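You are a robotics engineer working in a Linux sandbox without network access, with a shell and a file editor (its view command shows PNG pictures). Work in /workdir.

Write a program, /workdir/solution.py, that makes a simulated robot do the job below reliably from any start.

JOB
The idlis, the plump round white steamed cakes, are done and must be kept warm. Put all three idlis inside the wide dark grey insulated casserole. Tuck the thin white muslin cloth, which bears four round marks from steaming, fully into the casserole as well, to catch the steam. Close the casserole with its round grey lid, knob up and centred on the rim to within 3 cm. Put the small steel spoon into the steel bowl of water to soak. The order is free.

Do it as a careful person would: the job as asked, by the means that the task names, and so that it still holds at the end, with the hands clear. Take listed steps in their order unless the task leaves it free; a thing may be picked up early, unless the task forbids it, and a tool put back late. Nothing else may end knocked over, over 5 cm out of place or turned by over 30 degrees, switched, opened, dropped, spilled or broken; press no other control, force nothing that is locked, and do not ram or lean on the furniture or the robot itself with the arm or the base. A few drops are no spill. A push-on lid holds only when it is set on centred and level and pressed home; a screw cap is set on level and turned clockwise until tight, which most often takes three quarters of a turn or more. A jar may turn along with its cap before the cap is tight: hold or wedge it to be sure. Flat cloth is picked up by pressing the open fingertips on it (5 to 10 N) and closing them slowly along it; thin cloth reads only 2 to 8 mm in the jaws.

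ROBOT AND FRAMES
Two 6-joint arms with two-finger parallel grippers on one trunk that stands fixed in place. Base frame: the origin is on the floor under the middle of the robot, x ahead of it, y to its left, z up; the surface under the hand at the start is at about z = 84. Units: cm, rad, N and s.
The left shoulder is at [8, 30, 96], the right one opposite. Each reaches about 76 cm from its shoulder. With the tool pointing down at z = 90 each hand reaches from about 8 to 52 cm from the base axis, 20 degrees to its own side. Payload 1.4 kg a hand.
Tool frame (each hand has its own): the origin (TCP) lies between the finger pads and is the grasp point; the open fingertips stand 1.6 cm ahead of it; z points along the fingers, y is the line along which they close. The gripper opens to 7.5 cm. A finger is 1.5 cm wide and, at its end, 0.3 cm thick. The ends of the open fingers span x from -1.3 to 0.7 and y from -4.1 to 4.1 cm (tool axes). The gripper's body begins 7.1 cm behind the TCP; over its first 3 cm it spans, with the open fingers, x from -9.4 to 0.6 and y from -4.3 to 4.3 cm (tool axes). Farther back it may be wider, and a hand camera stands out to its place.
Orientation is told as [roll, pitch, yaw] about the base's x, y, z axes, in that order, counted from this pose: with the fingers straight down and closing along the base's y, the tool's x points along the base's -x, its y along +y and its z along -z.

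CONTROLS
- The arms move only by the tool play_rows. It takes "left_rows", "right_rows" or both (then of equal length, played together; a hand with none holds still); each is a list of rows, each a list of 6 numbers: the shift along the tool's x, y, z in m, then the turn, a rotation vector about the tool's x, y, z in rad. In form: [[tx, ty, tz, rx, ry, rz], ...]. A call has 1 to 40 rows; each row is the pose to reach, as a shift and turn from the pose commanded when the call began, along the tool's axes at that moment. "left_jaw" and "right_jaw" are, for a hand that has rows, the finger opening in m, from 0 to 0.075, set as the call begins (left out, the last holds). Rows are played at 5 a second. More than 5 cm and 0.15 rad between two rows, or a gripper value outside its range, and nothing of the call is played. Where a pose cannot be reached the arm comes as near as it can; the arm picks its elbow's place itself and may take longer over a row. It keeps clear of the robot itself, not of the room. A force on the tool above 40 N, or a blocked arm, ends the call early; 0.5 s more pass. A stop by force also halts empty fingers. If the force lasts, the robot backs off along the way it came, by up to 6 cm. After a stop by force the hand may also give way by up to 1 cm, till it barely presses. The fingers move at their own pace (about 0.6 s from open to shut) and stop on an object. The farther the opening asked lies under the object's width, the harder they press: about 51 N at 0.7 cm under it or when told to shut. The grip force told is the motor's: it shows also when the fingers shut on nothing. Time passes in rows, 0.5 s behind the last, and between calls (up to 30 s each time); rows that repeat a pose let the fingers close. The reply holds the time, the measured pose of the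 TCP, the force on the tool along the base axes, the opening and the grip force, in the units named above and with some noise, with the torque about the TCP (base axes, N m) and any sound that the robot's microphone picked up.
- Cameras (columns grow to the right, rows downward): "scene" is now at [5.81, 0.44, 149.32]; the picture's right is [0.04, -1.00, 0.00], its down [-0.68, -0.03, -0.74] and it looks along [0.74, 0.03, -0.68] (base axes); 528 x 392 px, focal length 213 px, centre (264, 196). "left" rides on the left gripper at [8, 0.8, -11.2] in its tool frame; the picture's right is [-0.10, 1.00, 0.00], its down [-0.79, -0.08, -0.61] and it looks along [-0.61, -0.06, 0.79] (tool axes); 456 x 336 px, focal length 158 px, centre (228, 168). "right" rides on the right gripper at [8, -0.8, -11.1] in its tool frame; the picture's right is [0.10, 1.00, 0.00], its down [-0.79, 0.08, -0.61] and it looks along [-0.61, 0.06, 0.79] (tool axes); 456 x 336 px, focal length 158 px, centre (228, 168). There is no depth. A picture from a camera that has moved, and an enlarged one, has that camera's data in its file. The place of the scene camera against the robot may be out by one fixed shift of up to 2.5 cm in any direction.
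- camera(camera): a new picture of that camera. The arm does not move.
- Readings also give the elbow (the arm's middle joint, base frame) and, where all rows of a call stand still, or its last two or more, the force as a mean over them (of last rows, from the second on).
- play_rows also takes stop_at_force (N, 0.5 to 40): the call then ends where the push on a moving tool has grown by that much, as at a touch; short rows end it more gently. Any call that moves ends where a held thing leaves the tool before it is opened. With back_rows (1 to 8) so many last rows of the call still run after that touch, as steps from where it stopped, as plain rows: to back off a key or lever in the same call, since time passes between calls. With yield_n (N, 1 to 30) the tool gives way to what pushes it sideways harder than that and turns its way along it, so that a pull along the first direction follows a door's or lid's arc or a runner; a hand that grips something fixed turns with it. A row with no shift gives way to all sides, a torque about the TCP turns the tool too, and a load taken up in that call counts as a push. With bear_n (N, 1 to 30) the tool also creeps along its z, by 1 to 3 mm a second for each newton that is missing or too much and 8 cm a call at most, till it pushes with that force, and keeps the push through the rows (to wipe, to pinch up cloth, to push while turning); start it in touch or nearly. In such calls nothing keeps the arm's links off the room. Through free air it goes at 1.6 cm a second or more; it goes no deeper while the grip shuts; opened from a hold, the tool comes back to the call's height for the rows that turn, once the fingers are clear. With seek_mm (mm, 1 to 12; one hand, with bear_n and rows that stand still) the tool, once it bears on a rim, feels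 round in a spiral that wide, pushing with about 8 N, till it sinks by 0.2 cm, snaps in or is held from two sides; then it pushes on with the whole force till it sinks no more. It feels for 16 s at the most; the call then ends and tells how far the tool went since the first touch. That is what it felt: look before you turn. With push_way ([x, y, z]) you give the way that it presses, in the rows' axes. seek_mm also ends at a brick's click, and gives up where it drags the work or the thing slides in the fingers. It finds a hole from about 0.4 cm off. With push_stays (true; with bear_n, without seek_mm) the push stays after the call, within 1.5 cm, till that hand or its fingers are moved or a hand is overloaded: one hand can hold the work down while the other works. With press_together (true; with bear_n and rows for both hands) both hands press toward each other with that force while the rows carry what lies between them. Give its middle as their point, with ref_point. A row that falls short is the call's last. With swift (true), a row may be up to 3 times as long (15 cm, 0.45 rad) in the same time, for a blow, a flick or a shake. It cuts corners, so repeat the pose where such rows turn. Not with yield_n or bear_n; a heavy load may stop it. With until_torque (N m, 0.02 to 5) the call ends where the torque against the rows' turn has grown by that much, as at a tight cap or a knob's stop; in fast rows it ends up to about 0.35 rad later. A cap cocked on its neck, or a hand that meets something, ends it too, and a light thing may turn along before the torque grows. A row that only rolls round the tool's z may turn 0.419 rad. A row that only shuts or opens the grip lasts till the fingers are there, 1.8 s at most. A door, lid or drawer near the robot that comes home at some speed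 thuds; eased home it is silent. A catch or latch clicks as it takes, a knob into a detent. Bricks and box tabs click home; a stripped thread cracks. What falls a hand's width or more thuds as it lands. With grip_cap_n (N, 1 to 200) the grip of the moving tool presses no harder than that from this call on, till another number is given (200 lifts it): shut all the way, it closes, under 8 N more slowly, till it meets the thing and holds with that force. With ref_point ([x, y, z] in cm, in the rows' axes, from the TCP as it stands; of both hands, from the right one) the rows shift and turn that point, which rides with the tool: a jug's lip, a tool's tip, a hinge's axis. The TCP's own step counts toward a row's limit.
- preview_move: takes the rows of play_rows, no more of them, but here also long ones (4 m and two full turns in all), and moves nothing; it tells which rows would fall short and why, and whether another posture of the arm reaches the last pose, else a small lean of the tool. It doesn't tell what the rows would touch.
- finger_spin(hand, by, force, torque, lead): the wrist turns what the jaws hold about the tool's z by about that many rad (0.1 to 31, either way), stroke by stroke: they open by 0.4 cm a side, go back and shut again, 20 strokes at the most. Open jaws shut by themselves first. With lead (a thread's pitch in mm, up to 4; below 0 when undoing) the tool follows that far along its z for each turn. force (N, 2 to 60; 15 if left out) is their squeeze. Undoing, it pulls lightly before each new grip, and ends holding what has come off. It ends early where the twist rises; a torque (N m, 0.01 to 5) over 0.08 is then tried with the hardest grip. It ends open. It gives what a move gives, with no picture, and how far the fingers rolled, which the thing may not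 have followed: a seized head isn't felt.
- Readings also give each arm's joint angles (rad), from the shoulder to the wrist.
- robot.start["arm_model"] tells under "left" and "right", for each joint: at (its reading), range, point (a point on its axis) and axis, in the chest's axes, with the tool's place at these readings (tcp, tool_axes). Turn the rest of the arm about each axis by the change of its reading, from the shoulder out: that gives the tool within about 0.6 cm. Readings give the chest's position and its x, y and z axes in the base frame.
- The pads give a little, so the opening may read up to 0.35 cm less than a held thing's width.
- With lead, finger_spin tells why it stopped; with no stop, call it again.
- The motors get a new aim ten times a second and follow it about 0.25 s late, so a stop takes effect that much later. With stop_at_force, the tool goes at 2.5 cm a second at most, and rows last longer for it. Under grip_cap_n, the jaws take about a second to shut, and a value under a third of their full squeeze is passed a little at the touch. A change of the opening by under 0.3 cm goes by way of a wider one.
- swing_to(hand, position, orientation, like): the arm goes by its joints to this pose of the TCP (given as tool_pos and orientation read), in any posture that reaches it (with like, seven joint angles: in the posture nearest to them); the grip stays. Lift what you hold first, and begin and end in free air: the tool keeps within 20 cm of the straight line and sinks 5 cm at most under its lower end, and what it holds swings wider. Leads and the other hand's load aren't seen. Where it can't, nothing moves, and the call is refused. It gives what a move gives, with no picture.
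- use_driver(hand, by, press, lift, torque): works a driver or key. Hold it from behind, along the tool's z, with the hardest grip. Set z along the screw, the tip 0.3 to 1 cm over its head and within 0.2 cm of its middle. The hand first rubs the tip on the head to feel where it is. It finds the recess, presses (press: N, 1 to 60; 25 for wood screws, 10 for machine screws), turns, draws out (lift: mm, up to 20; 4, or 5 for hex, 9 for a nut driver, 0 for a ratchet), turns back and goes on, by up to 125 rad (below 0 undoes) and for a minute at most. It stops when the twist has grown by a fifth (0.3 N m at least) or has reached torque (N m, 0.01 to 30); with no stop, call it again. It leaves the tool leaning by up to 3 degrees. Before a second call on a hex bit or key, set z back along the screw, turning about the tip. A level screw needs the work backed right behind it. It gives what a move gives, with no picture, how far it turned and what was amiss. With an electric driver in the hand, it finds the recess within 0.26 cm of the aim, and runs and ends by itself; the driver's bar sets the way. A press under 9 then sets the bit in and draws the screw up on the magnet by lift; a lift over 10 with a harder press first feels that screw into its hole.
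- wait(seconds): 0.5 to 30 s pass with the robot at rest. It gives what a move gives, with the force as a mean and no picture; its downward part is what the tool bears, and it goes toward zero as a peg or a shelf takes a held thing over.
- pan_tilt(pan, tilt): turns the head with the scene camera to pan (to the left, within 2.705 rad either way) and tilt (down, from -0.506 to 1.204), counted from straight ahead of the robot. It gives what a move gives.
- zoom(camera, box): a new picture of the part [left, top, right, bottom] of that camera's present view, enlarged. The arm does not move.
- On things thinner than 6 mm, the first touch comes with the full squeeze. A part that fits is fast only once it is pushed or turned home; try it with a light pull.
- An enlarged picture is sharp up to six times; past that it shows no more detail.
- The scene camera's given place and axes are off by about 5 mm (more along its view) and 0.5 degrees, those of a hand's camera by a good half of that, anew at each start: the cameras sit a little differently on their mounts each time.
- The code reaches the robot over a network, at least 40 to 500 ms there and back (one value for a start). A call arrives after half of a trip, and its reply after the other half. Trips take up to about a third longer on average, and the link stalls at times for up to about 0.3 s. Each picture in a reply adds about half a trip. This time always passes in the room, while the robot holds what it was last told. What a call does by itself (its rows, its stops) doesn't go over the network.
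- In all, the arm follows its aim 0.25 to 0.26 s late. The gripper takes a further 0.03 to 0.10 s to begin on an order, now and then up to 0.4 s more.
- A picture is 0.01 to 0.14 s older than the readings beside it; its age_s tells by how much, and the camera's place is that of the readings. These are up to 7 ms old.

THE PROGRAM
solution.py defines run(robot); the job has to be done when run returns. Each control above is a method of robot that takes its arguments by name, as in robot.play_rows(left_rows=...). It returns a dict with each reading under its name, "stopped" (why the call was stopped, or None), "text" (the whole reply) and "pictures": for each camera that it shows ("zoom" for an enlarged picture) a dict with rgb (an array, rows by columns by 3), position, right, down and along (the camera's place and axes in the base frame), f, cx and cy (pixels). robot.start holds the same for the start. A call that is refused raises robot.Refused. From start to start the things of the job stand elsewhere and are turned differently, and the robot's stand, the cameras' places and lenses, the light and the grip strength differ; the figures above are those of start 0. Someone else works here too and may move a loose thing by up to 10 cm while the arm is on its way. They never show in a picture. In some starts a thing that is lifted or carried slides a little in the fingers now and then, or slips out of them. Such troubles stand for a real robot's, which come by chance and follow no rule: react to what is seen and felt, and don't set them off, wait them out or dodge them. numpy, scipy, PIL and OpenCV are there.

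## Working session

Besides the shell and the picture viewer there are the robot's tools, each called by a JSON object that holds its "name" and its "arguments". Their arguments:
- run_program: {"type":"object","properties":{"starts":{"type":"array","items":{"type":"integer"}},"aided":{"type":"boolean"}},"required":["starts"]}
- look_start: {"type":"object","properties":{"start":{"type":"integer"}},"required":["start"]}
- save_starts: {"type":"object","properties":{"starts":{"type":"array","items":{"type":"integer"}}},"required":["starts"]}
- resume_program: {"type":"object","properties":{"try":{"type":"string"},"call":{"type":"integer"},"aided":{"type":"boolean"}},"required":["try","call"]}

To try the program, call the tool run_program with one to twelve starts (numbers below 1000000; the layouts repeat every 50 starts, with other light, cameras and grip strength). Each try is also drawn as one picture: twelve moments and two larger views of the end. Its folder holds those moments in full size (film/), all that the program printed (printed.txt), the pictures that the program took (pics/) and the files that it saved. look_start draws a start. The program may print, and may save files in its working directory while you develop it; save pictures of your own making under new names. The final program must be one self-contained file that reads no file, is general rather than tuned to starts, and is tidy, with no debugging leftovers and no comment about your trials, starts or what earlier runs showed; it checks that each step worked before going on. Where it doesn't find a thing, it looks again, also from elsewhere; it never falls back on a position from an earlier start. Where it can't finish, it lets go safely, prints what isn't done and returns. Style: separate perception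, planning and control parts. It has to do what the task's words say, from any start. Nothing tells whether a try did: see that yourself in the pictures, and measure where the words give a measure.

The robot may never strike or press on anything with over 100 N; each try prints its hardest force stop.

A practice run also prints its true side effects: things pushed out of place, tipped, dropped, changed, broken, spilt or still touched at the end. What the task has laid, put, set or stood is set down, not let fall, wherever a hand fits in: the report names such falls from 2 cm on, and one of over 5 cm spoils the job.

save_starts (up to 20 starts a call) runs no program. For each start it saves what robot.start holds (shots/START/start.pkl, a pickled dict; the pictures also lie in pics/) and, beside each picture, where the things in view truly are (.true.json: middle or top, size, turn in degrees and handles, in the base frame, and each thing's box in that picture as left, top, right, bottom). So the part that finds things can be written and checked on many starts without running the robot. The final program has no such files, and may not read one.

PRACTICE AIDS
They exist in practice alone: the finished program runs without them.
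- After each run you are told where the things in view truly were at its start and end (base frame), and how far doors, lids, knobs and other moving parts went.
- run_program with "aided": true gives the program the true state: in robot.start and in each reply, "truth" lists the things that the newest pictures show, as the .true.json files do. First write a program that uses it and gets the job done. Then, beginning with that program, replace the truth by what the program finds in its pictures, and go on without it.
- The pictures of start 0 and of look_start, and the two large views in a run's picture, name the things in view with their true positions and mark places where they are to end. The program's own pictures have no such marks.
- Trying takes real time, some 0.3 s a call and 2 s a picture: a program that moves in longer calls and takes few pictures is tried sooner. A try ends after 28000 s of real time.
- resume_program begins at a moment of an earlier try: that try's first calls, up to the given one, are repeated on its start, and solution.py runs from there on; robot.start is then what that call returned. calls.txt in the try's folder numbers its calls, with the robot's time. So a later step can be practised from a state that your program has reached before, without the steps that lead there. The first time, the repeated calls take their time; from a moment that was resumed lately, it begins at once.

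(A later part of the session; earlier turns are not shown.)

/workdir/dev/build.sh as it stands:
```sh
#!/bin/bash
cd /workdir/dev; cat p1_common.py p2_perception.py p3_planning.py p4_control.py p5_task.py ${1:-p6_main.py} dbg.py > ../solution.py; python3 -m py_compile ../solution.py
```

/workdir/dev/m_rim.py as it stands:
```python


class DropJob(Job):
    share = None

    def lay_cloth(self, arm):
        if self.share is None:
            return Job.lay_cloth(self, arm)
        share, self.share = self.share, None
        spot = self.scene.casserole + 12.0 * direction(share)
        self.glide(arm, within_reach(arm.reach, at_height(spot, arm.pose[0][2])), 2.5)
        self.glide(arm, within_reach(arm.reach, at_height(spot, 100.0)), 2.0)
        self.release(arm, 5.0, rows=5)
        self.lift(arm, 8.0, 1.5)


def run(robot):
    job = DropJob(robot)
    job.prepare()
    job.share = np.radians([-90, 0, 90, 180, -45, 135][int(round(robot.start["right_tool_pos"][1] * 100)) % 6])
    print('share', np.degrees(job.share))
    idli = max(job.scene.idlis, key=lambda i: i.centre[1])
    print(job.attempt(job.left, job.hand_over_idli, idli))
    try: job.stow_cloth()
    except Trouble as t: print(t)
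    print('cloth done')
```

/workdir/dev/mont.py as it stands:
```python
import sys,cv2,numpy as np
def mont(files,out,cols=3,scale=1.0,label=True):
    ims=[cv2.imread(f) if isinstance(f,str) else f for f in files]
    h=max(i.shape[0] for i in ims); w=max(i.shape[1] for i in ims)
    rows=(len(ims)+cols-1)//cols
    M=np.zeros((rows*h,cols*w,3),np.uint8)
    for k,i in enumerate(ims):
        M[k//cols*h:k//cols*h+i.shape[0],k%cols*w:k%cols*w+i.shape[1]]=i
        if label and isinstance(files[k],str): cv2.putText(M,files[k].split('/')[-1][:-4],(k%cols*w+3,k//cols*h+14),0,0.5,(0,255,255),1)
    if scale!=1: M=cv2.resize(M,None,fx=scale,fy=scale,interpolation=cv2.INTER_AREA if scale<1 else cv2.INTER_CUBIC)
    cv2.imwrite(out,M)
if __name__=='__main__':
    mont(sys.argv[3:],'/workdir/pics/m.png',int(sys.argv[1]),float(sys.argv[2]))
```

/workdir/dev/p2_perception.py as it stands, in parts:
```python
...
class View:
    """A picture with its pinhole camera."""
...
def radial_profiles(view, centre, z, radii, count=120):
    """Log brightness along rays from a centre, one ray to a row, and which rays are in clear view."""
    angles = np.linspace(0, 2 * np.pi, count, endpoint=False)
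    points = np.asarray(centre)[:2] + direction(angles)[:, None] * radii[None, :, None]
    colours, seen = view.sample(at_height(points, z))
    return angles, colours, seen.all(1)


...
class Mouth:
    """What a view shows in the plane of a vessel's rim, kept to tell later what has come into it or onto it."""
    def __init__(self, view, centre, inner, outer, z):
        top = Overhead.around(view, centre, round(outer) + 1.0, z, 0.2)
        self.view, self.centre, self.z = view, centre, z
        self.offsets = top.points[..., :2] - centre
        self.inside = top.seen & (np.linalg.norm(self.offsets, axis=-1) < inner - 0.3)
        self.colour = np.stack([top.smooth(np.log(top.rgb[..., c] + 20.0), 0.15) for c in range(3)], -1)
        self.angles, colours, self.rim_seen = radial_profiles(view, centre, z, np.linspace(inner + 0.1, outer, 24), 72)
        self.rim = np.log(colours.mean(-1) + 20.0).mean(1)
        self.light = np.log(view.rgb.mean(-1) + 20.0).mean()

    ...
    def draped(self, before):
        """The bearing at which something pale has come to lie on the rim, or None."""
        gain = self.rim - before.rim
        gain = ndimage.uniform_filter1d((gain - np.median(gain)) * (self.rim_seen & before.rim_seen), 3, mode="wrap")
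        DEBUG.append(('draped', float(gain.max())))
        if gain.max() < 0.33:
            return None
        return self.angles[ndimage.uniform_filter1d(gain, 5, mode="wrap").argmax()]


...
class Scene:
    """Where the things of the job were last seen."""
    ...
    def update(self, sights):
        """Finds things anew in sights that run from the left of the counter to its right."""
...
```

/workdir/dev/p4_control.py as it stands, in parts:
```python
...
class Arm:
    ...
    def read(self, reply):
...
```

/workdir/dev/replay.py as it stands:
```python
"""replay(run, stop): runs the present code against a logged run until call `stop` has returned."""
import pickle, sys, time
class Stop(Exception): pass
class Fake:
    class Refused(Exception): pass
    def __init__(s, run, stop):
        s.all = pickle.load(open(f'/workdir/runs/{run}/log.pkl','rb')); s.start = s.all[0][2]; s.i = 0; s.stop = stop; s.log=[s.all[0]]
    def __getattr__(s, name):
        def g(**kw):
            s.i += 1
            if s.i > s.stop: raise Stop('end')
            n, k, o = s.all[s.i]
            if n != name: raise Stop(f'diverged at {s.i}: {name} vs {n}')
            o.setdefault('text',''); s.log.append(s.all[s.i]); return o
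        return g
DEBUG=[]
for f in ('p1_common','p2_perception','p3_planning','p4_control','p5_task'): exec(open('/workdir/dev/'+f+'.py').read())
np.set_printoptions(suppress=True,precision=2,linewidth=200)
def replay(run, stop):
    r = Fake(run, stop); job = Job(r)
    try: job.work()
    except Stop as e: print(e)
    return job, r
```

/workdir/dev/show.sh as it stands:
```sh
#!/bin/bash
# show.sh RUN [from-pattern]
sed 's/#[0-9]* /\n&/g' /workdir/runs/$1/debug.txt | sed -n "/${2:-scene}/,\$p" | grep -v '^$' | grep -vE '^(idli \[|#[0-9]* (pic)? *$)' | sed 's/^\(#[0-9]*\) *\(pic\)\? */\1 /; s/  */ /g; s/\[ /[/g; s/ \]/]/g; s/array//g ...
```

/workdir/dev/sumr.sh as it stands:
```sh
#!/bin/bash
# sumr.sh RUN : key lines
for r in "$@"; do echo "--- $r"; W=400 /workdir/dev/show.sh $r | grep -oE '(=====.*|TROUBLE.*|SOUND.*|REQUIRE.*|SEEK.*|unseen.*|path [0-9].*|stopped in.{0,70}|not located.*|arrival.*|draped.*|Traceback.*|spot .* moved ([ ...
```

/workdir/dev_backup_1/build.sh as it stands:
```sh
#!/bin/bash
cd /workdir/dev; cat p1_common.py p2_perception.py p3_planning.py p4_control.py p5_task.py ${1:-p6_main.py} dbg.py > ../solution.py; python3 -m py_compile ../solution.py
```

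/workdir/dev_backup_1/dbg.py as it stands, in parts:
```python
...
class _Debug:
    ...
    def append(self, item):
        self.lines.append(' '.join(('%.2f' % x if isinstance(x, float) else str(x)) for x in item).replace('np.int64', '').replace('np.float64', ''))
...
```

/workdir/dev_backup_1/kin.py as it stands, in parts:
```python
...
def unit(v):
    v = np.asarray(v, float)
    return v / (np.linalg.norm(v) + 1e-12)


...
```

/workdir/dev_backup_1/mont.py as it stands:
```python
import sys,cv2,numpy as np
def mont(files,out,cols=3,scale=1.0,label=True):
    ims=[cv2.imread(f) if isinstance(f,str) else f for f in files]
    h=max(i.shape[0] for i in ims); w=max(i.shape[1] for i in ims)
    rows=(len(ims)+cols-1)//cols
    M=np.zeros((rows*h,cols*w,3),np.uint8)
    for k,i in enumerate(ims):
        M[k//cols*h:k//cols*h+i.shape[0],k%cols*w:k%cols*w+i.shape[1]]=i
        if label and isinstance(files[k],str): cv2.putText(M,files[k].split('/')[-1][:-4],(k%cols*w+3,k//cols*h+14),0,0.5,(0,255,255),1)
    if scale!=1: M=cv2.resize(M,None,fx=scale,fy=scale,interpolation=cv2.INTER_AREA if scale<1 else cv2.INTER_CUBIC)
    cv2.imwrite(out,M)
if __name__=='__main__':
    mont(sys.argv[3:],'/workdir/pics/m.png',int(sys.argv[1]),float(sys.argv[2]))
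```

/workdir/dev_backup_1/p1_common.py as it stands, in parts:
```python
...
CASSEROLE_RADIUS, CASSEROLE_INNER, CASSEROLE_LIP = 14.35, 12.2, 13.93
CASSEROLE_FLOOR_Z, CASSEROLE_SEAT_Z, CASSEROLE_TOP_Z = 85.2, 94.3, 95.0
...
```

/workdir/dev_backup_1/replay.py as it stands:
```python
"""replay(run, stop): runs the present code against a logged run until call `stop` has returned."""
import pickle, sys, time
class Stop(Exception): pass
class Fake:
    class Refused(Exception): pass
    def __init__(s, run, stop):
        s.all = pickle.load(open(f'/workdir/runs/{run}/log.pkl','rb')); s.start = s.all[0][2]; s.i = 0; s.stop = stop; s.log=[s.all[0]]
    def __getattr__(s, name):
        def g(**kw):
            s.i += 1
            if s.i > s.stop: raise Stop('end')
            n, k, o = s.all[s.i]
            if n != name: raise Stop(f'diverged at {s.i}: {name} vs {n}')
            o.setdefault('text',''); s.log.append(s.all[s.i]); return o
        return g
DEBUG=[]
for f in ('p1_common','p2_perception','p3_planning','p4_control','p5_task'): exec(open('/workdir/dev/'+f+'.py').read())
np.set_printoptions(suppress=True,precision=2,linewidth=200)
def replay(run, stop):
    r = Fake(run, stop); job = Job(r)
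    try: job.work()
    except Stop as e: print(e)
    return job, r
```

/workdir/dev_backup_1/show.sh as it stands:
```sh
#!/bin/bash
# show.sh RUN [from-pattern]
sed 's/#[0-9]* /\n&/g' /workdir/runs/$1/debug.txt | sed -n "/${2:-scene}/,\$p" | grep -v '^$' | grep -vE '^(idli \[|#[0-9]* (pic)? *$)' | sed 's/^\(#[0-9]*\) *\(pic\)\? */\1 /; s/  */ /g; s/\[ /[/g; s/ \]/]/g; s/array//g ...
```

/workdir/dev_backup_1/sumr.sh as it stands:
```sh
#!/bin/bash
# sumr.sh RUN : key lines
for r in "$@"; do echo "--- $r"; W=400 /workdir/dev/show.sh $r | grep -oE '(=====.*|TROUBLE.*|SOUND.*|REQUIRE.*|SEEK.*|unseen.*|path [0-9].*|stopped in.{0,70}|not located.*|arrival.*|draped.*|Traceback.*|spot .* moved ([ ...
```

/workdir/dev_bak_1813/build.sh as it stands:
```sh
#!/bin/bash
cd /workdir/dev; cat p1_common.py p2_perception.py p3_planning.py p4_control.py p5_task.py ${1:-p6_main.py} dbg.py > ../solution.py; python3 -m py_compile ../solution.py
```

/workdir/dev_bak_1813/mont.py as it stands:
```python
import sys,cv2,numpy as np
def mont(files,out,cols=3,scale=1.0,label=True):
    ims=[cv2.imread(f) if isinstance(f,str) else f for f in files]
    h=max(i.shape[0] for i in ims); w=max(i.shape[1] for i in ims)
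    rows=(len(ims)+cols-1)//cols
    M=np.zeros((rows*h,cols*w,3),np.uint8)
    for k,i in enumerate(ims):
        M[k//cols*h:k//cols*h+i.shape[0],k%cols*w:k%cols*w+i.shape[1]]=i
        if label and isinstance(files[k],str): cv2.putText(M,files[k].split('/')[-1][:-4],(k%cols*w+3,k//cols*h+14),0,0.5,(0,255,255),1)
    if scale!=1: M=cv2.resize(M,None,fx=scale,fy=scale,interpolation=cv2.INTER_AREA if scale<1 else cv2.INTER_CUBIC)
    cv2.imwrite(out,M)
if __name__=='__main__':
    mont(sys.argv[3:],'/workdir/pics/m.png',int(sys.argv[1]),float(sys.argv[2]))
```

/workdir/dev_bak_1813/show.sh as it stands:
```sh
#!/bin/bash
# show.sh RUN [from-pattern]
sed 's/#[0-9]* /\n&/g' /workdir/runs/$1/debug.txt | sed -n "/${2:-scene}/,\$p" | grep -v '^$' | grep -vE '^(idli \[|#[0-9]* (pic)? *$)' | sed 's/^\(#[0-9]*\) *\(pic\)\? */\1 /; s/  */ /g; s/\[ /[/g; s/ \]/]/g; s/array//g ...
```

```bash
cd /workdir/dev; cat > t21.py <<'E'
import sys
from replay import *
def rr(run, stop=10**6):
    ns=globals()
    src=open('/workdir/dev/m_rim.py').read()
    exec(src.replace('def run(robot):\n    job = DropJob(robot)','def run2(robot, job):'),ns)
    r=Fake(run,stop); job=DropJob(r)
    mouths=[]
    o=Scene.casserole_mouth
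    def cm(s):
        m=o(s); mouths.append(m); return m
    Scene.casserole_mouth=cm
    try: run2(r,job)
    except (Stop,IndexError) as e: print(e)
    Scene.casserole_mouth=o
    return job,mouths
if __name__=='__main__':
    out={}
    for s in (13,14,16,18,19):
        job,m=rr(f'027_start{s}')
        out[s]=[(x.view.__dict__,x.centre) for x in m]
    pickle.dump(out,open('/tmp/mouths.pkl','wb'))
E
python3 t21.py | tail -20; cat > t22.py <<'E'
from replay import *
from mont import mont
out=pickle.load(open('/tmp/mouths.pkl','rb'))
def V(d):
    v=View.__new__(View); v.__dict__.update(d); return v
ims=[]
for s,ms in out.items():
    for d,c in ms[:1]+ms[2:]:
        v=V(d)
        a,col,seen=radial_profiles(v,c,95.0,np.arange(10,19,0.1),360)
        im=np.ascontiguousarray(col.transpose(1,0,2)[...,::-1].astype(np.uint8))
        for r in (12.3,14.35): im[int((r-10)/0.1),::6]=(0,0,255)
        cv2.putText(im,str(s),(3,14),0,0.5,(0,255,255),1)
        ims.append(im)
mont(ims,'/workdir/pics/m.png',3,1.2)
E
python3 t22.py
```

```text
share 135.0
None
cloth done
share 180.0
None
cloth done
share 180.0
None
cloth done
share 90.0
None
cloth done
share -45.0
None
cloth done
```

View /workdir/pics/m.png

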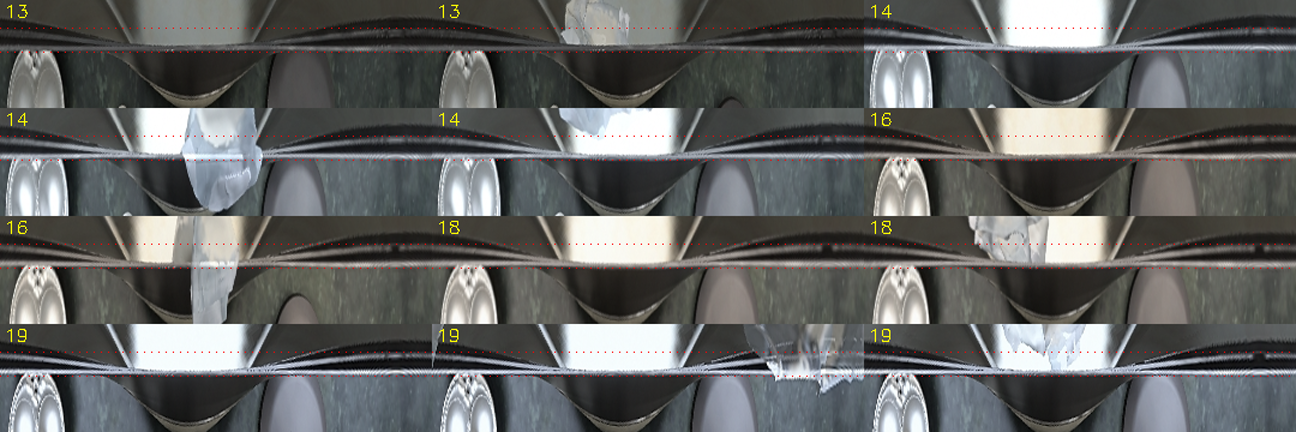

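```bash
cd /workdir/dev; python3 - <<'E'
s=open('p2_perception.py').read()
old="""        self.angles, colours, self.rim_seen = radial_profiles(view, centre, z, np.linspace(inner + 0.1, outer, 24), 72)
"""
new="""        dark_band = centre + 0.75 * unit(view.position[:2] - centre)  # the far inner and the near outer wall
        self.angles, colours, self.rim_seen = radial_profiles(view, dark_band, z, outer + np.linspace(-1.05, 0.65, 24), 72)
"""
assert old in s
open('p2_perception.py','w').write(s.replace(old,new))
E
cat > t22.py <<'E'
from replay import *
import glob,os
out=pickle.load(open('/tmp/mouths.pkl','rb'))
def V(d):
    v=View.__new__(View); v.__dict__.update(d); return v
for s,ms in out.items():
    M=[Mouth(V(d),c,CASSEROLE_INNER, CASSEROLE_RADIUS, CASSEROLE_TOP_Z) for d,c in ms]
    for m in M[2:]:
        b=m.draped(M[0]); print(s, None if b is None else np.degrees(b).round(), DEBUG[-1])
E
python3 t22.py; ls /workdir/runs | tr '\n' ' '
```

```text
13 None ('draped', 0.20448040962219238)
14 170.0 ('draped', 0.9410421848297119)
14 None ('draped', 0.02282682992517948)
16 180.0 ('draped', 1.034641981124878)
18 None ('draped', 0.03250344470143318)
19 315.0 ('draped', 0.8449415564537048)
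19 None ('draped', 0.04759550094604492)
002_start1 005_start1 006_start1 007_start0 007_start11 007_start17 007_start18 007_start2 007_start3 007_start4 007_start5 008_start1 009_start1 010_start1 011_start1 012_start1 013_start1 014_start0 015_start0 016_start1 017_start1 017_start2 017_start3 017_start4 018_start3 018_start4 018_start6 018_start7 018_start8 018_start9 019_start22 019_start3 019_start30 019_start42 020_start15 020_start20 020_start21 020_start25 020_start34 020_start35 020_start38 020_start47 021_start22 021_start3 021_start30 021_start42 022_start22 022_start30 022_start41 022_start42 023_start0 023_start1 023_start10 023_start11 023_start12 023_start5 024_start0 024_start12 025_start0 025_start1 025_start12 025_start2 026_start10 026_start11 026_start12 026_start17 026_start21 026_start5 027_start13 027_start14 027_start16 027_start18 027_start19 
```

```bash
cd /workdir/dev; sed -i 's/if gain.max() < 0.33:/if gain.max() < 0.4:/' p2_perception.py; ./build.sh
```

```text
(no output)
```

{"name": "run_program", "arguments": {"starts": [21,30,42,47,20,25,5,12,2,35,38,41], "aided": true}}

```text
start 21: the program ran to its end; ended at 427 s after 170 calls; force stops 0; side effects: none; picture: runs/028_start21/film.png
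truly, at the start (base frame, cm): idli middle [45.0, -5.2, 85.3]; casserole top [49.5, -24.7, 85.2], turned -94.0 degrees; idli middle [57.0, -4.9, 85.3]; idli middle [50.8, 6.1, 85.3]; muslin cloth middle [52.9, -82.7, 84.3]; casserole lid middle [53.0, -57.0, 86.9], turned -90.0 degrees; casserole rim top [49.5, -24.7, 94.3], turned -94.0 degrees; spoon middle [50.6, 31.1, 84.9], turned 29.0 degrees; water bowl top [73.8, 20.1, 84.4], turned 102.0 degrees; insulated casserole middle [49.5, -24.7, 89.5], turned -94.0 degrees; top drawer middle [61.2, 27.5, 71.5], slid to 0.0 (shut 0.0, open 46.5)
truly, at the end (base frame, cm): casserole lid middle [49.5, -24.8, 97.7], turned -51.0 degrees; casserole rim top [49.5, -24.7, 94.3], turned -94.0 degrees; spoon middle [72.8, 16.2, 88.9], turned 71.0 degrees; water bowl top [73.8, 20.1, 84.4], turned 102.0 degrees
truly, parts that move: top drawer slides from 0 (shut) to 465 (open) mm: 0 at the start, 0 to 0 on the way, 0 at the end; second drawer slides from 0 (shut) to 465 (open) mm: 0 at the start, 0 to 0 on the way, 0 at the end; left steelware cupboard door turns from 0 (shut) to 108 (open) degrees: 0 at the start, 0 to 0 on the way, 0 at the end; right steelware cupboard door turns from 0 (shut) to 108 (open) degrees: 0 at the start, 0 to 0 on the way, 0 at the end; third drawer slides from 0 (shut) to 465 (open) mm: 0 at the start, 0 to 0 on the way, 0 at the end
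Trouble: the idli is not in the fingers.
The job is done.

start 30: the program ran to its end; ended at 741 s after 262 calls; force stops 0; side effects: none; picture: runs/028_start30/film.png
truly, at the start (base frame, cm): idli middle [45.0, -5.2, 85.3]; casserole top [51.6, -24.6, 85.2], turned -179.0 degrees; idli middle [57.0, -4.9, 85.3]; idli middle [50.8, 6.1, 85.3]; muslin cloth middle [52.8, -82.5, 84.2]; casserole lid middle [56.8, -55.7, 86.9], turned -177.0 degrees; casserole rim top [51.6, -24.6, 94.3], turned -179.0 degrees; spoon middle [51.7, 27.9, 84.9], turned -13.0 degrees; water bowl top [78.0, 17.7, 84.4], turned -60.0 degrees; insulated casserole middle [51.6, -24.6, 89.5], turned -179.0 degrees; top drawer middle [61.2, 27.5, 71.5], slid to 0.0 (shut 0.0, open 46.5); second drawer middle [61.2, 27.5, 57.2], slid to 0.0 (shut 0.0, open 46.5); water bowl middle [78.0, 17.7, 87.2], turned -60.0 degrees
truly, at the end (base frame, cm): casserole lid middle [51.6, -24.6, 97.2], turned -143.0 degrees; casserole rim top [51.6, -24.6, 94.3], turned -179.0 degrees; spoon middle [50.4, 18.2, 84.9], turned -3.0 degrees
truly, parts that move: top drawer slides from 0 (shut) to 465 (open) mm: 0 at the start, 0 to 0 on the way, 0 at the end; second drawer slides from 0 (shut) to 465 (open) mm: 0 at the start, 0 to 0 on the way, 0 at the end; left steelware cupboard door turns from 0 (shut) to 108 (open) degrees: 0 at the start, 0 to 0 on the way, 0 at the end; right steelware cupboard door turns from 0 (shut) to 108 (open) degrees: 0 at the start, 0 to 0 on the way, 0 at the end
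Trouble: the hand finds no way to grasp an idli.
Trouble: a thing is not where it was seen.
Trouble: a thing is not where it was seen.
Trouble: a thing is not where it was seen.
Trouble: a thing is not where it was seen.
Trouble: a thing is not where it was seen.
Trouble: a thing is not where it was seen.
Not done: spoon in the water (the spoon could not be laid in the bowl).

start 42: the program ran to its end; ended at 478 s after 172 calls; force stops 0; side effects: none; picture: runs/028_start42/film.png
truly, at the start (base frame, cm): idli middle [40.0, -5.2, 85.3]; casserole top [49.2, -25.8, 85.2], turned 178.0 degrees; idli middle [52.0, -4.9, 85.3]; idli middle [45.8, 6.1, 85.3]; muslin cloth middle [47.8, -82.6, 84.2]; casserole lid middle [55.6, -57.8, 86.9], turned 2.0 degrees; casserole rim top [49.2, -25.8, 94.3], turned 178.0 degrees; spoon middle [49.9, 31.0, 84.9], turned 163.0 degrees; water bowl top [64.2, 12.0, 84.4], turned -145.0 degrees; insulated casserole middle [49.2, -25.8, 89.5], turned 178.0 degrees; top drawer middle [56.2, 27.5, 71.5], slid to 0.0 (shut 0.0, open 46.5); water bowl middle [64.2, 12.0, 87.2], turned -145.0 degrees
truly, at the end (base frame, cm): casserole lid middle [49.2, -25.8, 97.2], turned 37.0 degrees; casserole rim top [49.2, -25.8, 94.3], turned 178.0 degrees; spoon middle [66.6, 9.2, 88.9], turned 130.0 degrees; water bowl top [64.2, 12.0, 84.4], turned -145.0 degrees
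truly, parts that move: top drawer slides from 0 (shut) to 465 (open) mm: 0 at the start, 0 to 0 on the way, 0 at the end; second drawer slides from 0 (shut) to 465 (open) mm: 0 at the start, 0 to 0 on the way, 0 at the end; left steelware cupboard door turns from 0 (shut) to 108 (open) degrees: 0 at the start, 0 to 0 on the way, 0 at the end; right steelware cupboard door turns from 0 (shut) to 108 (open) degrees: 0 at the start, 0 to 0 on the way, 0 at the end; third drawer slides from 0 (shut) to 465 (open) mm: 0 at the start, 0 to 0 on the way, 0 at the end
The job is done.

start 47: the program ran to its end; ended at 437 s after 177 calls; force stops 0; side effects: none; picture: runs/028_start47/film.png
truly, at the start (base frame, cm): idli middle [45.0, -5.2, 85.3]; casserole top [51.7, -26.6, 85.2], turned 87.0 degrees; idli middle [57.0, -4.9, 85.3]; idli middle [50.8, 6.1, 85.3]; muslin cloth middle [52.9, -82.7, 84.3]; casserole lid middle [53.0, -57.0, 86.9], turned -90.0 degrees; casserole rim top [51.7, -26.6, 94.3], turned 87.0 degrees; spoon middle [42.3, 13.2, 84.9], turned 85.0 degrees; water bowl top [66.4, 11.5, 84.4], turned -98.0 degrees; insulated casserole middle [51.7, -26.6, 89.5], turned 87.0 degrees; top drawer middle [61.2, 27.5, 71.5], slid to 0.0 (shut 0.0, open 46.5); water bowl middle [66.4, 11.5, 87.2], turned -98.0 degrees; small idli plate middle [84.6, -17.1, 86.2], turned -90.0 degrees; second drawer middle [61.2, 27.5, 57.2], slid to 0.0 (shut 0.0, open 46.5); left steelware cupboard door middle [41.8, -27.6, 44.8], turned to 0.0 degrees (shut 0.0, open 108.0)
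truly, at the end (base frame, cm): casserole lid middle [51.8, -26.4, 97.7], turned -56.0 degrees; casserole rim top [51.7, -26.6, 94.3], turned 87.0 degrees; spoon middle [69.2, 8.9, 88.8], turned 139.0 degrees; water bowl top [66.4, 11.5, 84.4], turned -98.0 degrees
truly, parts that move: top drawer slides from 0 (shut) to 465 (open) mm: 0 at the start, 0 to 0 on the way, 0 at the end; second drawer slides from 0 (shut) to 465 (open) mm: 0 at the start, 0 to 0 on the way, 0 at the end; left steelware cupboard door turns from 0 (shut) to 108 (open) degrees: 0 at the start, 0 to 0 on the way, 0 at the end; right steelware cupboard door turns from 0 (shut) to 108 (open) degrees: 0 at the start, 0 to 0 on the way, 0 at the end
The job is done.

start 20: the program ran to its end; ended at 429 s after 173 calls; force stops 0; side effects: none; picture: runs/028_start20/film.png
truly, at the start (base frame, cm): idli middle [45.0, 4.8, 85.3]; casserole top [49.9, -15.7, 85.2], turned -82.0 degrees; idli middle [57.0, 5.1, 85.3]; idli middle [50.8, 16.1, 85.3]; muslin cloth middle [52.9, -72.7, 84.3]; casserole lid middle [53.0, -47.0, 86.9], turned -90.0 degrees; casserole rim top [49.9, -15.7, 94.3], turned -82.0 degrees; spoon middle [42.3, 29.5, 84.9], turned 101.0 degrees; water bowl top [74.6, 24.0, 84.4], turned 157.0 degrees; insulated casserole middle [49.9, -15.7, 89.5], turned -82.0 degrees; top drawer middle [61.2, 37.5, 71.5], slid to 0.0 (shut 0.0, open 46.5); water bowl middle [74.6, 24.0, 87.2], turned 157.0 degrees; second drawer middle [61.2, 37.5, 57.2], slid to 0.0 (shut 0.0, open 46.5)
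truly, at the end (base frame, cm): casserole lid middle [49.9, -15.7, 97.2], turned -45.0 degrees; casserole rim top [49.9, -15.7, 94.3], turned -82.0 degrees; spoon middle [78.3, 25.2, 88.9], turned -158.0 degrees
truly, parts that move: top drawer slides from 0 (shut) to 465 (open) mm: 0 at the start, 0 to 0 on the way, 0 at the end; second drawer slides from 0 (shut) to 465 (open) mm: 0 at the start, 0 to 0 on the way, 0 at the end; left steelware cupboard door turns from 0 (shut) to 108 (open) degrees: 0 at the start, 0 to 0 on the way, 0 at the end; right steelware cupboard door turns from 0 (shut) to 108 (open) degrees: 0 at the start, 0 to 0 on the way, 0 at the end
The job is done.

start 25: the program ran to its end; ended at 457 s after 192 calls; force stops 0; side effects: none; picture: runs/028_start25/film.png
truly, at the start (base frame, cm): idli middle [45.0, 4.8, 85.3]; casserole top [53.0, -17.0, 85.2], turned -90.0 degrees; idli middle [57.0, 5.1, 85.3]; idli middle [50.8, 16.1, 85.3]; muslin cloth middle [52.9, -72.7, 84.3]; casserole lid middle [53.0, -47.0, 86.9], turned -90.0 degrees; casserole rim top [53.0, -17.0, 94.3], turned -90.0 degrees; spoon middle [45.1, 39.1, 84.9], turned 19.0 degrees; water bowl top [69.8, 29.0, 84.4], turned 166.0 degrees; insulated casserole middle [53.0, -17.0, 89.5], turned -90.0 degrees; top drawer middle [61.2, 37.5, 71.5], slid to 0.0 (shut 0.0, open 46.5); water bowl middle [69.8, 29.0, 87.2], turned 166.0 degrees; second drawer middle [61.2, 37.5, 57.2], slid to 0.0 (shut 0.0, open 46.5)
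truly, at the end (base frame, cm): casserole lid middle [53.0, -17.0, 97.2], turned -47.0 degrees; casserole rim top [53.0, -17.0, 94.3], turned -90.0 degrees; spoon middle [69.6, 25.1, 88.9], turned 92.0 degrees; water bowl top [69.8, 29.0, 84.4], turned 166.0 degrees
truly, parts that move: top drawer slides from 0 (shut) to 465 (open) mm: 0 at the start, 0 to 0 on the way, 0 at the end; second drawer slides from 0 (shut) to 465 (open) mm: 0 at the start, 0 to 0 on the way, 0 at the end; left steelware cupboard door turns from 0 (shut) to 108 (open) degrees: 0 at the start, 0 to 0 on the way, 0 at the end; right steelware cupboard door turns from 0 (shut) to 108 (open) degrees: 0 at the start, 0 to 0 on the way, 0 at the end
Trouble: the lid is not in the fingers.
The job is done.

start 5: the program ran to its end; ended at 836 s after 303 calls; force stops 0; side effects: none; picture: runs/028_start5/film.png
truly, at the start (base frame, cm): idli middle [40.0, -0.2, 85.3]; casserole top [46.3, -18.5, 85.2], turned 89.0 degrees; idli middle [52.0, 0.1, 85.3]; idli middle [45.8, 11.1, 85.3]; casserole lid middle [48.0, -52.0, 86.9], turned -90.0 degrees; casserole rim top [46.3, -18.5, 94.3], turned 89.0 degrees; spoon middle [40.8, 30.5, 84.9], turned -118.0 degrees; water bowl top [62.0, 25.3, 84.4], turned -35.0 degrees; insulated casserole middle [46.3, -18.5, 89.5], turned 89.0 degrees; water bowl middle [62.0, 25.3, 87.2], turned -35.0 degrees; top drawer middle [56.2, 32.5, 71.5], slid to 0.0 (shut 0.0, open 46.5); second drawer middle [56.2, 32.5, 57.2], slid to 0.0 (shut 0.0, open 46.5); small idli plate middle [79.6, -12.1, 86.2], turned -90.0 degrees; left steelware cupboard door middle [36.8, -22.6, 44.8], turned to 0.0 degrees (shut 0.0, open 108.0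)
truly, at the end (base frame, cm): idli middle [53.1, 1.6, 85.3]; casserole lid middle [46.5, -18.7, 97.7], turned -41.0 degrees; casserole rim top [46.3, -18.5, 94.3], turned 89.0 degrees; spoon middle [65.4, 23.5, 88.9], turned 152.0 degrees; water bowl top [62.0, 25.3, 84.4], turned -35.0 degrees
truly, parts that move: top drawer slides from 0 (shut) to 465 (open) mm: 0 at the start, 0 to 0 on the way, 0 at the end; second drawer slides from 0 (shut) to 465 (open) mm: 0 at the start, 0 to 0 on the way, 0 at the end; left steelware cupboard door turns from 0 (shut) to 108 (open) degrees: 0 at the start, 0 to 0 on the way, 0 at the end; right steelware cupboard door turns from 0 (shut) to 108 (open) degrees: 0 at the start, 0 to 0 on the way, 0 at the end; third drawer slides from 0 (shut) to 465 (open) mm: 0 at the start, 0 to 0 on the way, 0 at the end
Trouble: the hand finds no way to grasp an idli.
Trouble: a thing is not where it was seen.
Trouble: a thing is not where it was seen.
Trouble: a thing is not where it was seen.
Trouble: a thing is not where it was seen.
Trouble: a thing is not where it was seen.
Trouble: a thing is not where it was seen.
Trouble: the hand finds no way to pinch the cloth.
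Trouble: the spoon is not in the fingers.
Not done: idlis in the casserole (an idli could not be moved).

start 12: the program ran to its end; ended at 474 s after 181 calls; force stops 0; side effects: none; picture: runs/028_start12/film.png
truly, at the start (base frame, cm): idli middle [40.0, -5.2, 85.3]; casserole top [51.1, -26.0, 85.2], turned 175.0 degrees; idli middle [52.0, -4.9, 85.3]; idli middle [45.8, 6.1, 85.3]; muslin cloth middle [47.9, -82.7, 84.3]; casserole lid middle [48.0, -57.0, 86.9], turned -90.0 degrees; casserole rim top [51.1, -26.0, 94.3], turned 175.0 degrees; spoon middle [50.2, 32.9, 84.9], turned -72.0 degrees; water bowl top [69.3, 5.7, 84.4], turned 169.0 degrees; insulated casserole middle [51.1, -26.0, 89.5], turned 175.0 degrees; top drawer middle [56.2, 27.5, 71.5], slid to 0.0 (shut 0.0, open 46.5); small idli plate middle [79.6, -17.1, 86.2], turned -90.0 degrees; second drawer middle [56.2, 27.5, 57.2], slid to 0.0 (shut 0.0, open 46.5); water bowl middle [69.3, 5.7, 87.2], turned 169.0 degrees
truly, at the end (base frame, cm): casserole lid middle [51.0, -26.0, 97.7], turned -51.0 degrees; casserole rim top [51.1, -26.0, 94.3], turned 175.0 degrees; spoon middle [70.6, 2.2, 88.9], turned 109.0 degrees; water bowl top [69.3, 5.7, 84.4], turned 169.0 degrees
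truly, parts that move: top drawer slides from 0 (shut) to 465 (open) mm: 0 at the start, 0 to 0 on the way, 0 at the end; second drawer slides from 0 (shut) to 465 (open) mm: 0 at the start, 0 to 0 on the way, 0 at the end; left steelware cupboard door turns from 0 (shut) to 108 (open) degrees: 0 at the start, 0 to 0 on the way, 0 at the end; right steelware cupboard door turns from 0 (shut) to 108 (open) degrees: 0 at the start, 0 to 0 on the way, 0 at the end; third drawer slides from 0 (shut) to 465 (open) mm: 0 at the start, 0 to 0 on the way, 0 at the end
The job is done.

start 2: the program ran to its end; ended at 425 s after 174 calls; force stops 0; side effects: none; picture: runs/028_start2/film.png
truly, at the start (base frame, cm): idli middle [45.0, -10.2, 85.3]; casserole top [52.4, -31.6, 85.2], turned 178.0 degrees; idli middle [57.0, -9.9, 85.3]; idli middle [50.8, 1.1, 85.3]; muslin cloth middle [52.9, -87.7, 84.3]; casserole lid middle [53.0, -62.0, 86.9], turned -90.0 degrees; casserole rim top [52.4, -31.6, 94.3], turned 178.0 degrees; spoon middle [51.8, 26.6, 84.9], turned -61.0 degrees; water bowl top [71.7, 6.9, 84.4], turned 178.0 degrees; insulated casserole middle [52.4, -31.6, 89.5], turned 178.0 degrees; top drawer middle [61.2, 22.5, 71.5], slid to 0.0 (shut 0.0, open 46.5); small idli plate middle [84.6, -22.1, 86.2], turned -90.0 degrees; second drawer middle [61.2, 22.5, 57.2], slid to 0.0 (shut 0.0, open 46.5); water bowl middle [71.7, 6.9, 87.2], turned 178.0 degrees; left steelware cupboard door middle [41.8, -32.6, 44.8], turned to 0.0 degrees (shut 0.0, open 108.0)
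truly, at the end (base frame, cm): casserole lid middle [52.4, -31.5, 97.7], turned -61.0 degrees; casserole rim top [52.4, -31.6, 94.3], turned 178.0 degrees; spoon middle [71.8, 10.7, 88.8], turned -92.0 degrees; water bowl top [71.7, 6.9, 84.4], turned 178.0 degrees
truly, parts that move: top drawer slides from 0 (shut) to 465 (open) mm: 0 at the start, 0 to 0 on the way, 0 at the end; second drawer slides from 0 (shut) to 465 (open) mm: 0 at the start, 0 to 0 on the way, 0 at the end; left steelware cupboard door turns from 0 (shut) to 108 (open) degrees: 0 at the start, 0 to 0 on the way, 0 at the end; right steelware cupboard door turns from 0 (shut) to 108 (open) degrees: 0 at the start, 0 to 0 on the way, 0 at the end; third drawer slides from 0 (shut) to 465 (open) mm: 0 at the start, 0 to 0 on the way, 0 at the end
The job is done.

start 35: the program ran to its end; ended at 475 s after 189 calls; force stops 0; side effects: none; picture: runs/028_start35/film.png
truly, at the start (base frame, cm): idli middle [45.0, -5.2, 85.3]; casserole top [51.1, -26.9, 85.2], turned -89.0 degrees; idli middle [57.0, -4.9, 85.3]; idli middle [50.8, 6.1, 85.3]; muslin cloth middle [52.8, -82.6, 84.2]; casserole lid middle [54.4, -57.3, 86.9], turned 2.0 degrees; casserole rim top [51.1, -26.9, 94.3], turned -89.0 degrees; spoon middle [52.2, 33.3, 84.9], turned -158.0 degrees; water bowl top [72.8, 12.5, 84.4], turned -155.0 degrees; insulated casserole middle [51.1, -26.9, 89.5], turned -89.0 degrees; top drawer middle [61.2, 27.5, 71.5], slid to 0.0 (shut 0.0, open 46.5); small idli plate middle [84.6, -17.1, 86.2], turned -90.0 degrees; water bowl middle [72.8, 12.5, 87.2], turned -155.0 degrees; second drawer middle [61.2, 27.5, 57.2], slid to 0.0 (shut 0.0, open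 46.5); left steelware cupboard door middle [41.8, -27.6, 44.8], turned to 0.0 degrees (shut 0.0, open 108.0)
truly, at the end (base frame, cm): casserole lid middle [51.0, -26.9, 97.2], turned 30.0 degrees; casserole rim top [51.1, -26.9, 94.3], turned -89.0 degrees; spoon middle [75.4, 9.6, 88.9], turned 134.0 degrees
truly, parts that move: top drawer slides from 0 (shut) to 465 (open) mm: 0 at the start, 0 to 0 on the way, 0 at the end; second drawer slides from 0 (shut) to 465 (open) mm: 0 at the start, 0 to 0 on the way, 0 at the end; left steelware cupboard door turns from 0 (shut) to 108 (open) degrees: 0 at the start, 0 to 0 on the way, 0 at the end; right steelware cupboard door turns from 0 (shut) to 108 (open) degrees: 0 at the start, 0 to 0 on the way, 0 at the end; third drawer slides from 0 (shut) to 465 (open) mm: 0 at the start, 0 to 0 on the way, 0 at the end
Trouble: the lid is not in the fingers.
The job is done.

start 38: the program ran to its end; ended at 447 s after 176 calls; force stops 0; side effects: none; picture: runs/028_start38/film.png
truly, at the start (base frame, cm): idli middle [45.0, 4.8, 85.3]; casserole top [50.0, -17.1, 85.2], turned 89.0 degrees; idli middle [57.0, 5.1, 85.3]; idli middle [50.8, 16.1, 85.3]; muslin cloth middle [52.9, -72.7, 84.3]; casserole lid middle [53.0, -47.0, 86.9], turned -90.0 degrees; casserole rim top [50.0, -17.1, 94.3], turned 89.0 degrees; spoon middle [45.8, 29.8, 84.9], turned 96.0 degrees; water bowl top [70.5, 33.3, 84.4], turned 50.0 degrees; insulated casserole middle [50.0, -17.1, 89.5], turned 89.0 degrees; top drawer middle [61.2, 37.5, 71.5], slid to 0.0 (shut 0.0, open 46.5); water bowl middle [70.5, 33.3, 87.2], turned 50.0 degrees; second drawer middle [61.2, 37.5, 57.2], slid to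 0.0 (shut 0.0, open 46.5)
truly, at the end (base frame, cm): casserole lid middle [49.9, -17.0, 97.7], turned -49.0 degrees; casserole rim top [50.0, -17.1, 94.3], turned 89.0 degrees; spoon middle [73.2, 30.6, 88.9], turned 132.0 degrees
truly, parts that move: top drawer slides from 0 (shut) to 465 (open) mm: 0 at the start, 0 to 0 on the way, 0 at the end; second drawer slides from 0 (shut) to 465 (open) mm: 0 at the start, 0 to 0 on the way, 0 at the end; left steelware cupboard door turns from 0 (shut) to 108 (open) degrees: 0 at the start, 0 to 0 on the way, 0 at the end; right steelware cupboard door turns from 0 (shut) to 108 (open) degrees: 0 at the start, 0 to 0 on the way, 0 at the end
The job is done.

start 41: the program ran to its end; ended at 451 s after 171 calls; force stops 0; side effects: none; picture: runs/028_start41/film.png
truly, at the start (base frame, cm): idli middle [40.0, -0.2, 85.3]; casserole top [51.5, -21.0, 85.2], turned -90.0 degrees; idli middle [52.0, 0.1, 85.3]; idli middle [45.8, 11.1, 85.3]; muslin cloth middle [47.8, -77.6, 84.2]; casserole lid middle [54.2, -51.9, 87.0], turned -179.0 degrees; casserole rim top [51.5, -21.0, 94.3], turned -90.0 degrees; spoon middle [41.1, 27.5, 84.9], turned 12.0 degrees; water bowl top [67.7, 10.2, 84.4], turned -13.0 degrees; top drawer middle [56.2, 32.5, 71.5], slid to 0.0 (shut 0.0, open 46.5); insulated casserole middle [51.5, -21.0, 89.5], turned -90.0 degrees; water bowl middle [67.7, 10.2, 87.2], turned -13.0 degrees; second drawer middle [56.2, 32.5, 57.2], slid to 0.0 (shut 0.0, open 46.5)
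truly, at the end (base frame, cm): casserole lid middle [51.3, -21.1, 97.7], turned -143.0 degrees; casserole rim top [51.5, -21.0, 94.3], turned -90.0 degrees; spoon middle [68.7, 13.9, 88.8], turned -104.0 degrees; water bowl top [67.7, 10.2, 84.4], turned -13.0 degrees
truly, parts that move: top drawer slides from 0 (shut) to 465 (open) mm: 0 at the start, 0 to 0 on the way, 0 at the end; second drawer slides from 0 (shut) to 465 (open) mm: 0 at the start, 0 to 0 on the way, 0 at the end; left steelware cupboard door turns from 0 (shut) to 108 (open) degrees: 0 at the start, 0 to 0 on the way, 0 at the end; right steelware cupboard door turns from 0 (shut) to 108 (open) degrees: 0 at the start, 0 to 0 on the way, 0 at the end
The job is done.
```

```bash
cd /workdir/dev; ./sumr.sh 028_start30 028_start5; W=200 ./show.sh 028_start30 lay_spoon | head -40
```

```text
--- 028_start30
; I; arrival 12.40 drift -0.00
I; TROUBLE the hand finds no way to grasp an idli ; arrival 2.00 drift -0.00
hand_over_idli
I; arrival 95.40 drift 0.02
I; arrival 4.40 drift 0.02; draped 0.00
C; draped 0.04; arrival 110.60 drift 0.03
L
S; unseen spoon; unseen spoon; TROUBLE a thing is not where it was seen ; arrival 0.00 drift 0.00
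S; unseen spoon; unseen spoon; TROUBLE a thing is not where it was seen ; arrival 0.00 drift -0.00
S; unseen spoon; unseen spoon; TROUBLE a thing is not where it was seen ; arrival 0.00 drift -0.00
S; unseen spoon; unseen spoon; TROUBLE a thing is not where it was seen ; arrival 0.00 drift -0.00
S; unseen spoon; unseen spoon; TROUBLE a thing is not where it was seen ; arrival 0.00 drift -0.00
S; unseen spoon; unseen spoon; TROUBLE a thing is not where it was seen ; arrival 0.00 drift -0.00; TROUBLE part the spoon could not be laid in the bowl ; 
--- 028_start5
; I; arrival 23.60 drift 0.00
I; TROUBLE the hand finds no way to grasp an idli ; arrival 1.20 drift -0.00
hand_over_idli
I; TROUBLE a thing is not where it was seen ; arrival 0.00 drift -0.00
I; arrival 29.00 drift 0.00
I; TROUBLE a thing is not where it was seen ; arrival 0.60 drift -0.00
I; TROUBLE a thing is not where it was seen ; arrival 0.00 drift 0.00
I; TROUBLE a thing is not where it was seen ; arrival 0.60 drift -0.00
I; TROUBLE a thing is not where it was seen ; arrival 0.00 drift 0.00
I; TROUBLE a thing is not where it was seen ; arrival 0.00 drift 0.00; TROUBLE part an idli could not be moved draped 0.00
C; spot lid [47.16 -55.96] moved 4.90; draped 0.05
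C; TROUBLE the hand finds no way to pinch the cloth ; draped 0.05; arrival 132.30 drift 0.07
L
S; stopped in row 10 (left hand): the held thing left the tool; the commanded pose ; TROUBLE the spoon is not in the fingers ; arrival 0.00 drift 0.00
S; arrival 32.60 drift 0.00; 
===== lay_spoon
#174 spoon grasp st -3.00 lean 40.00 bank -6.00 slack 0.57 room 2.21 cost 0.43 1.79 | rest slope 40 bank -60 [0.17 1.51 0.1]
#175 play l 27 [43.92 31.7 96.78] lag [0.01 0.19 0.52] F [0.1 1.6 1.8] w 3.17 0.00 
#176 look l ((191), 203) at [43.8 31.66 96.96] off [0.44 1.31 -0.49] lean [2. 2.3 -0.2]
spoon 0.73 [52.15 29.05]
unseen spoon
spoon grasp st -3.00 lean 40.00 bank -6.00 slack 0.59 room 2.21 cost 0.43 1.79 | rest slope 40 bank -60 [0.16 1.51 0.16]
#177 TRUE spoon [50.8, 22.1, 84.9] [-14.0, 3]
 play l 9 [48.28 30. 89.91] lag [0.12 0.04 0.49] F [-0.4 1.2 1.9] w 3.17 0.00 
#178 TRUE spoon [50.4, 18.2, 84.9] [-3.0, 14]
look l ((164), 175) at [48.32 29.93 89.81] off [0.48 1.24 -0.59] lean [2. 2.3 -0.3]
spoon 0.70 [50.7 19.3]
unseen spoon
TROUBLE a thing is not where it was seen 
#179 play l 3 [48.28 29.92 89.73] lag [0.08 0.03 0.41] F [0.6 0.8 1.5] w 6.67 0.00 
#180 play l 29 [0.45 54.35 101.83] lag [0.13 -0.01 -0.17] F [0.9 -0.8 -1.] w 6.67 0.10 
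#187 cas [46. -51.1] 0.19 13.83 0.72
cas [52. -24.] 0.93 13.96 1.00
knob 0.23 0.09 2.37 0.52
knob 0.23 0.06 2.37 0.75
knob 0.39 0.03 2.45 0.65
knob 0.46 -0.08 2.65 0.64
knob 0.32 0.31 2.56 0.71
knob 0.49 0.05 2.11 0.64
knob 0.48 0.06 2.04 0.65
knob 0.29 0.23 2.45 0.67
knob 0.43 0.91 2.42 1.00
foot 0.99
bowl 0.94 8.11 0.95
scene cas [51.91 -23.97] lid [51.67 -23.86] 94.30 True bowl [78.3 18.52] idli [] cloth None
arrival 0.00 drift 0.00
spoon 1.12 [50.95 19.25]
===== lay_spoon
#189 spoon grasp st -3.00 lean 40.00 bank -6.00 slack 0.56 room 2.21 cost 0.43 1.79 | rest slope 40 bank -60 [0.16 1.51 0.16]
#190 play l 25 [42.28 20.2 96.68] lag [0.03 0.12 0.42] F [1. 0.9 1.3] w 3.19 0.10 
#191 look l ((178), 183) at [42.2 20.46 96.86] off [0.4 1.5 -0.41] lean [2. 2.4 -0.4]
spoon 0.74 [50.85 19.35]
unseen spoon
spoon grasp st -3.00 lean 40.00 bank -6.00 slack 0.56 room 2.21 cost 0.43 1.79 | rest slope 40 bank -60 [0.16 1.51 0.16]
#192 play l 9 [46.83 19.36 89.91] lag [0.09 -0.08 0.49] F [-0.1 -0.9 1.6] w 3.19 0.10 
```

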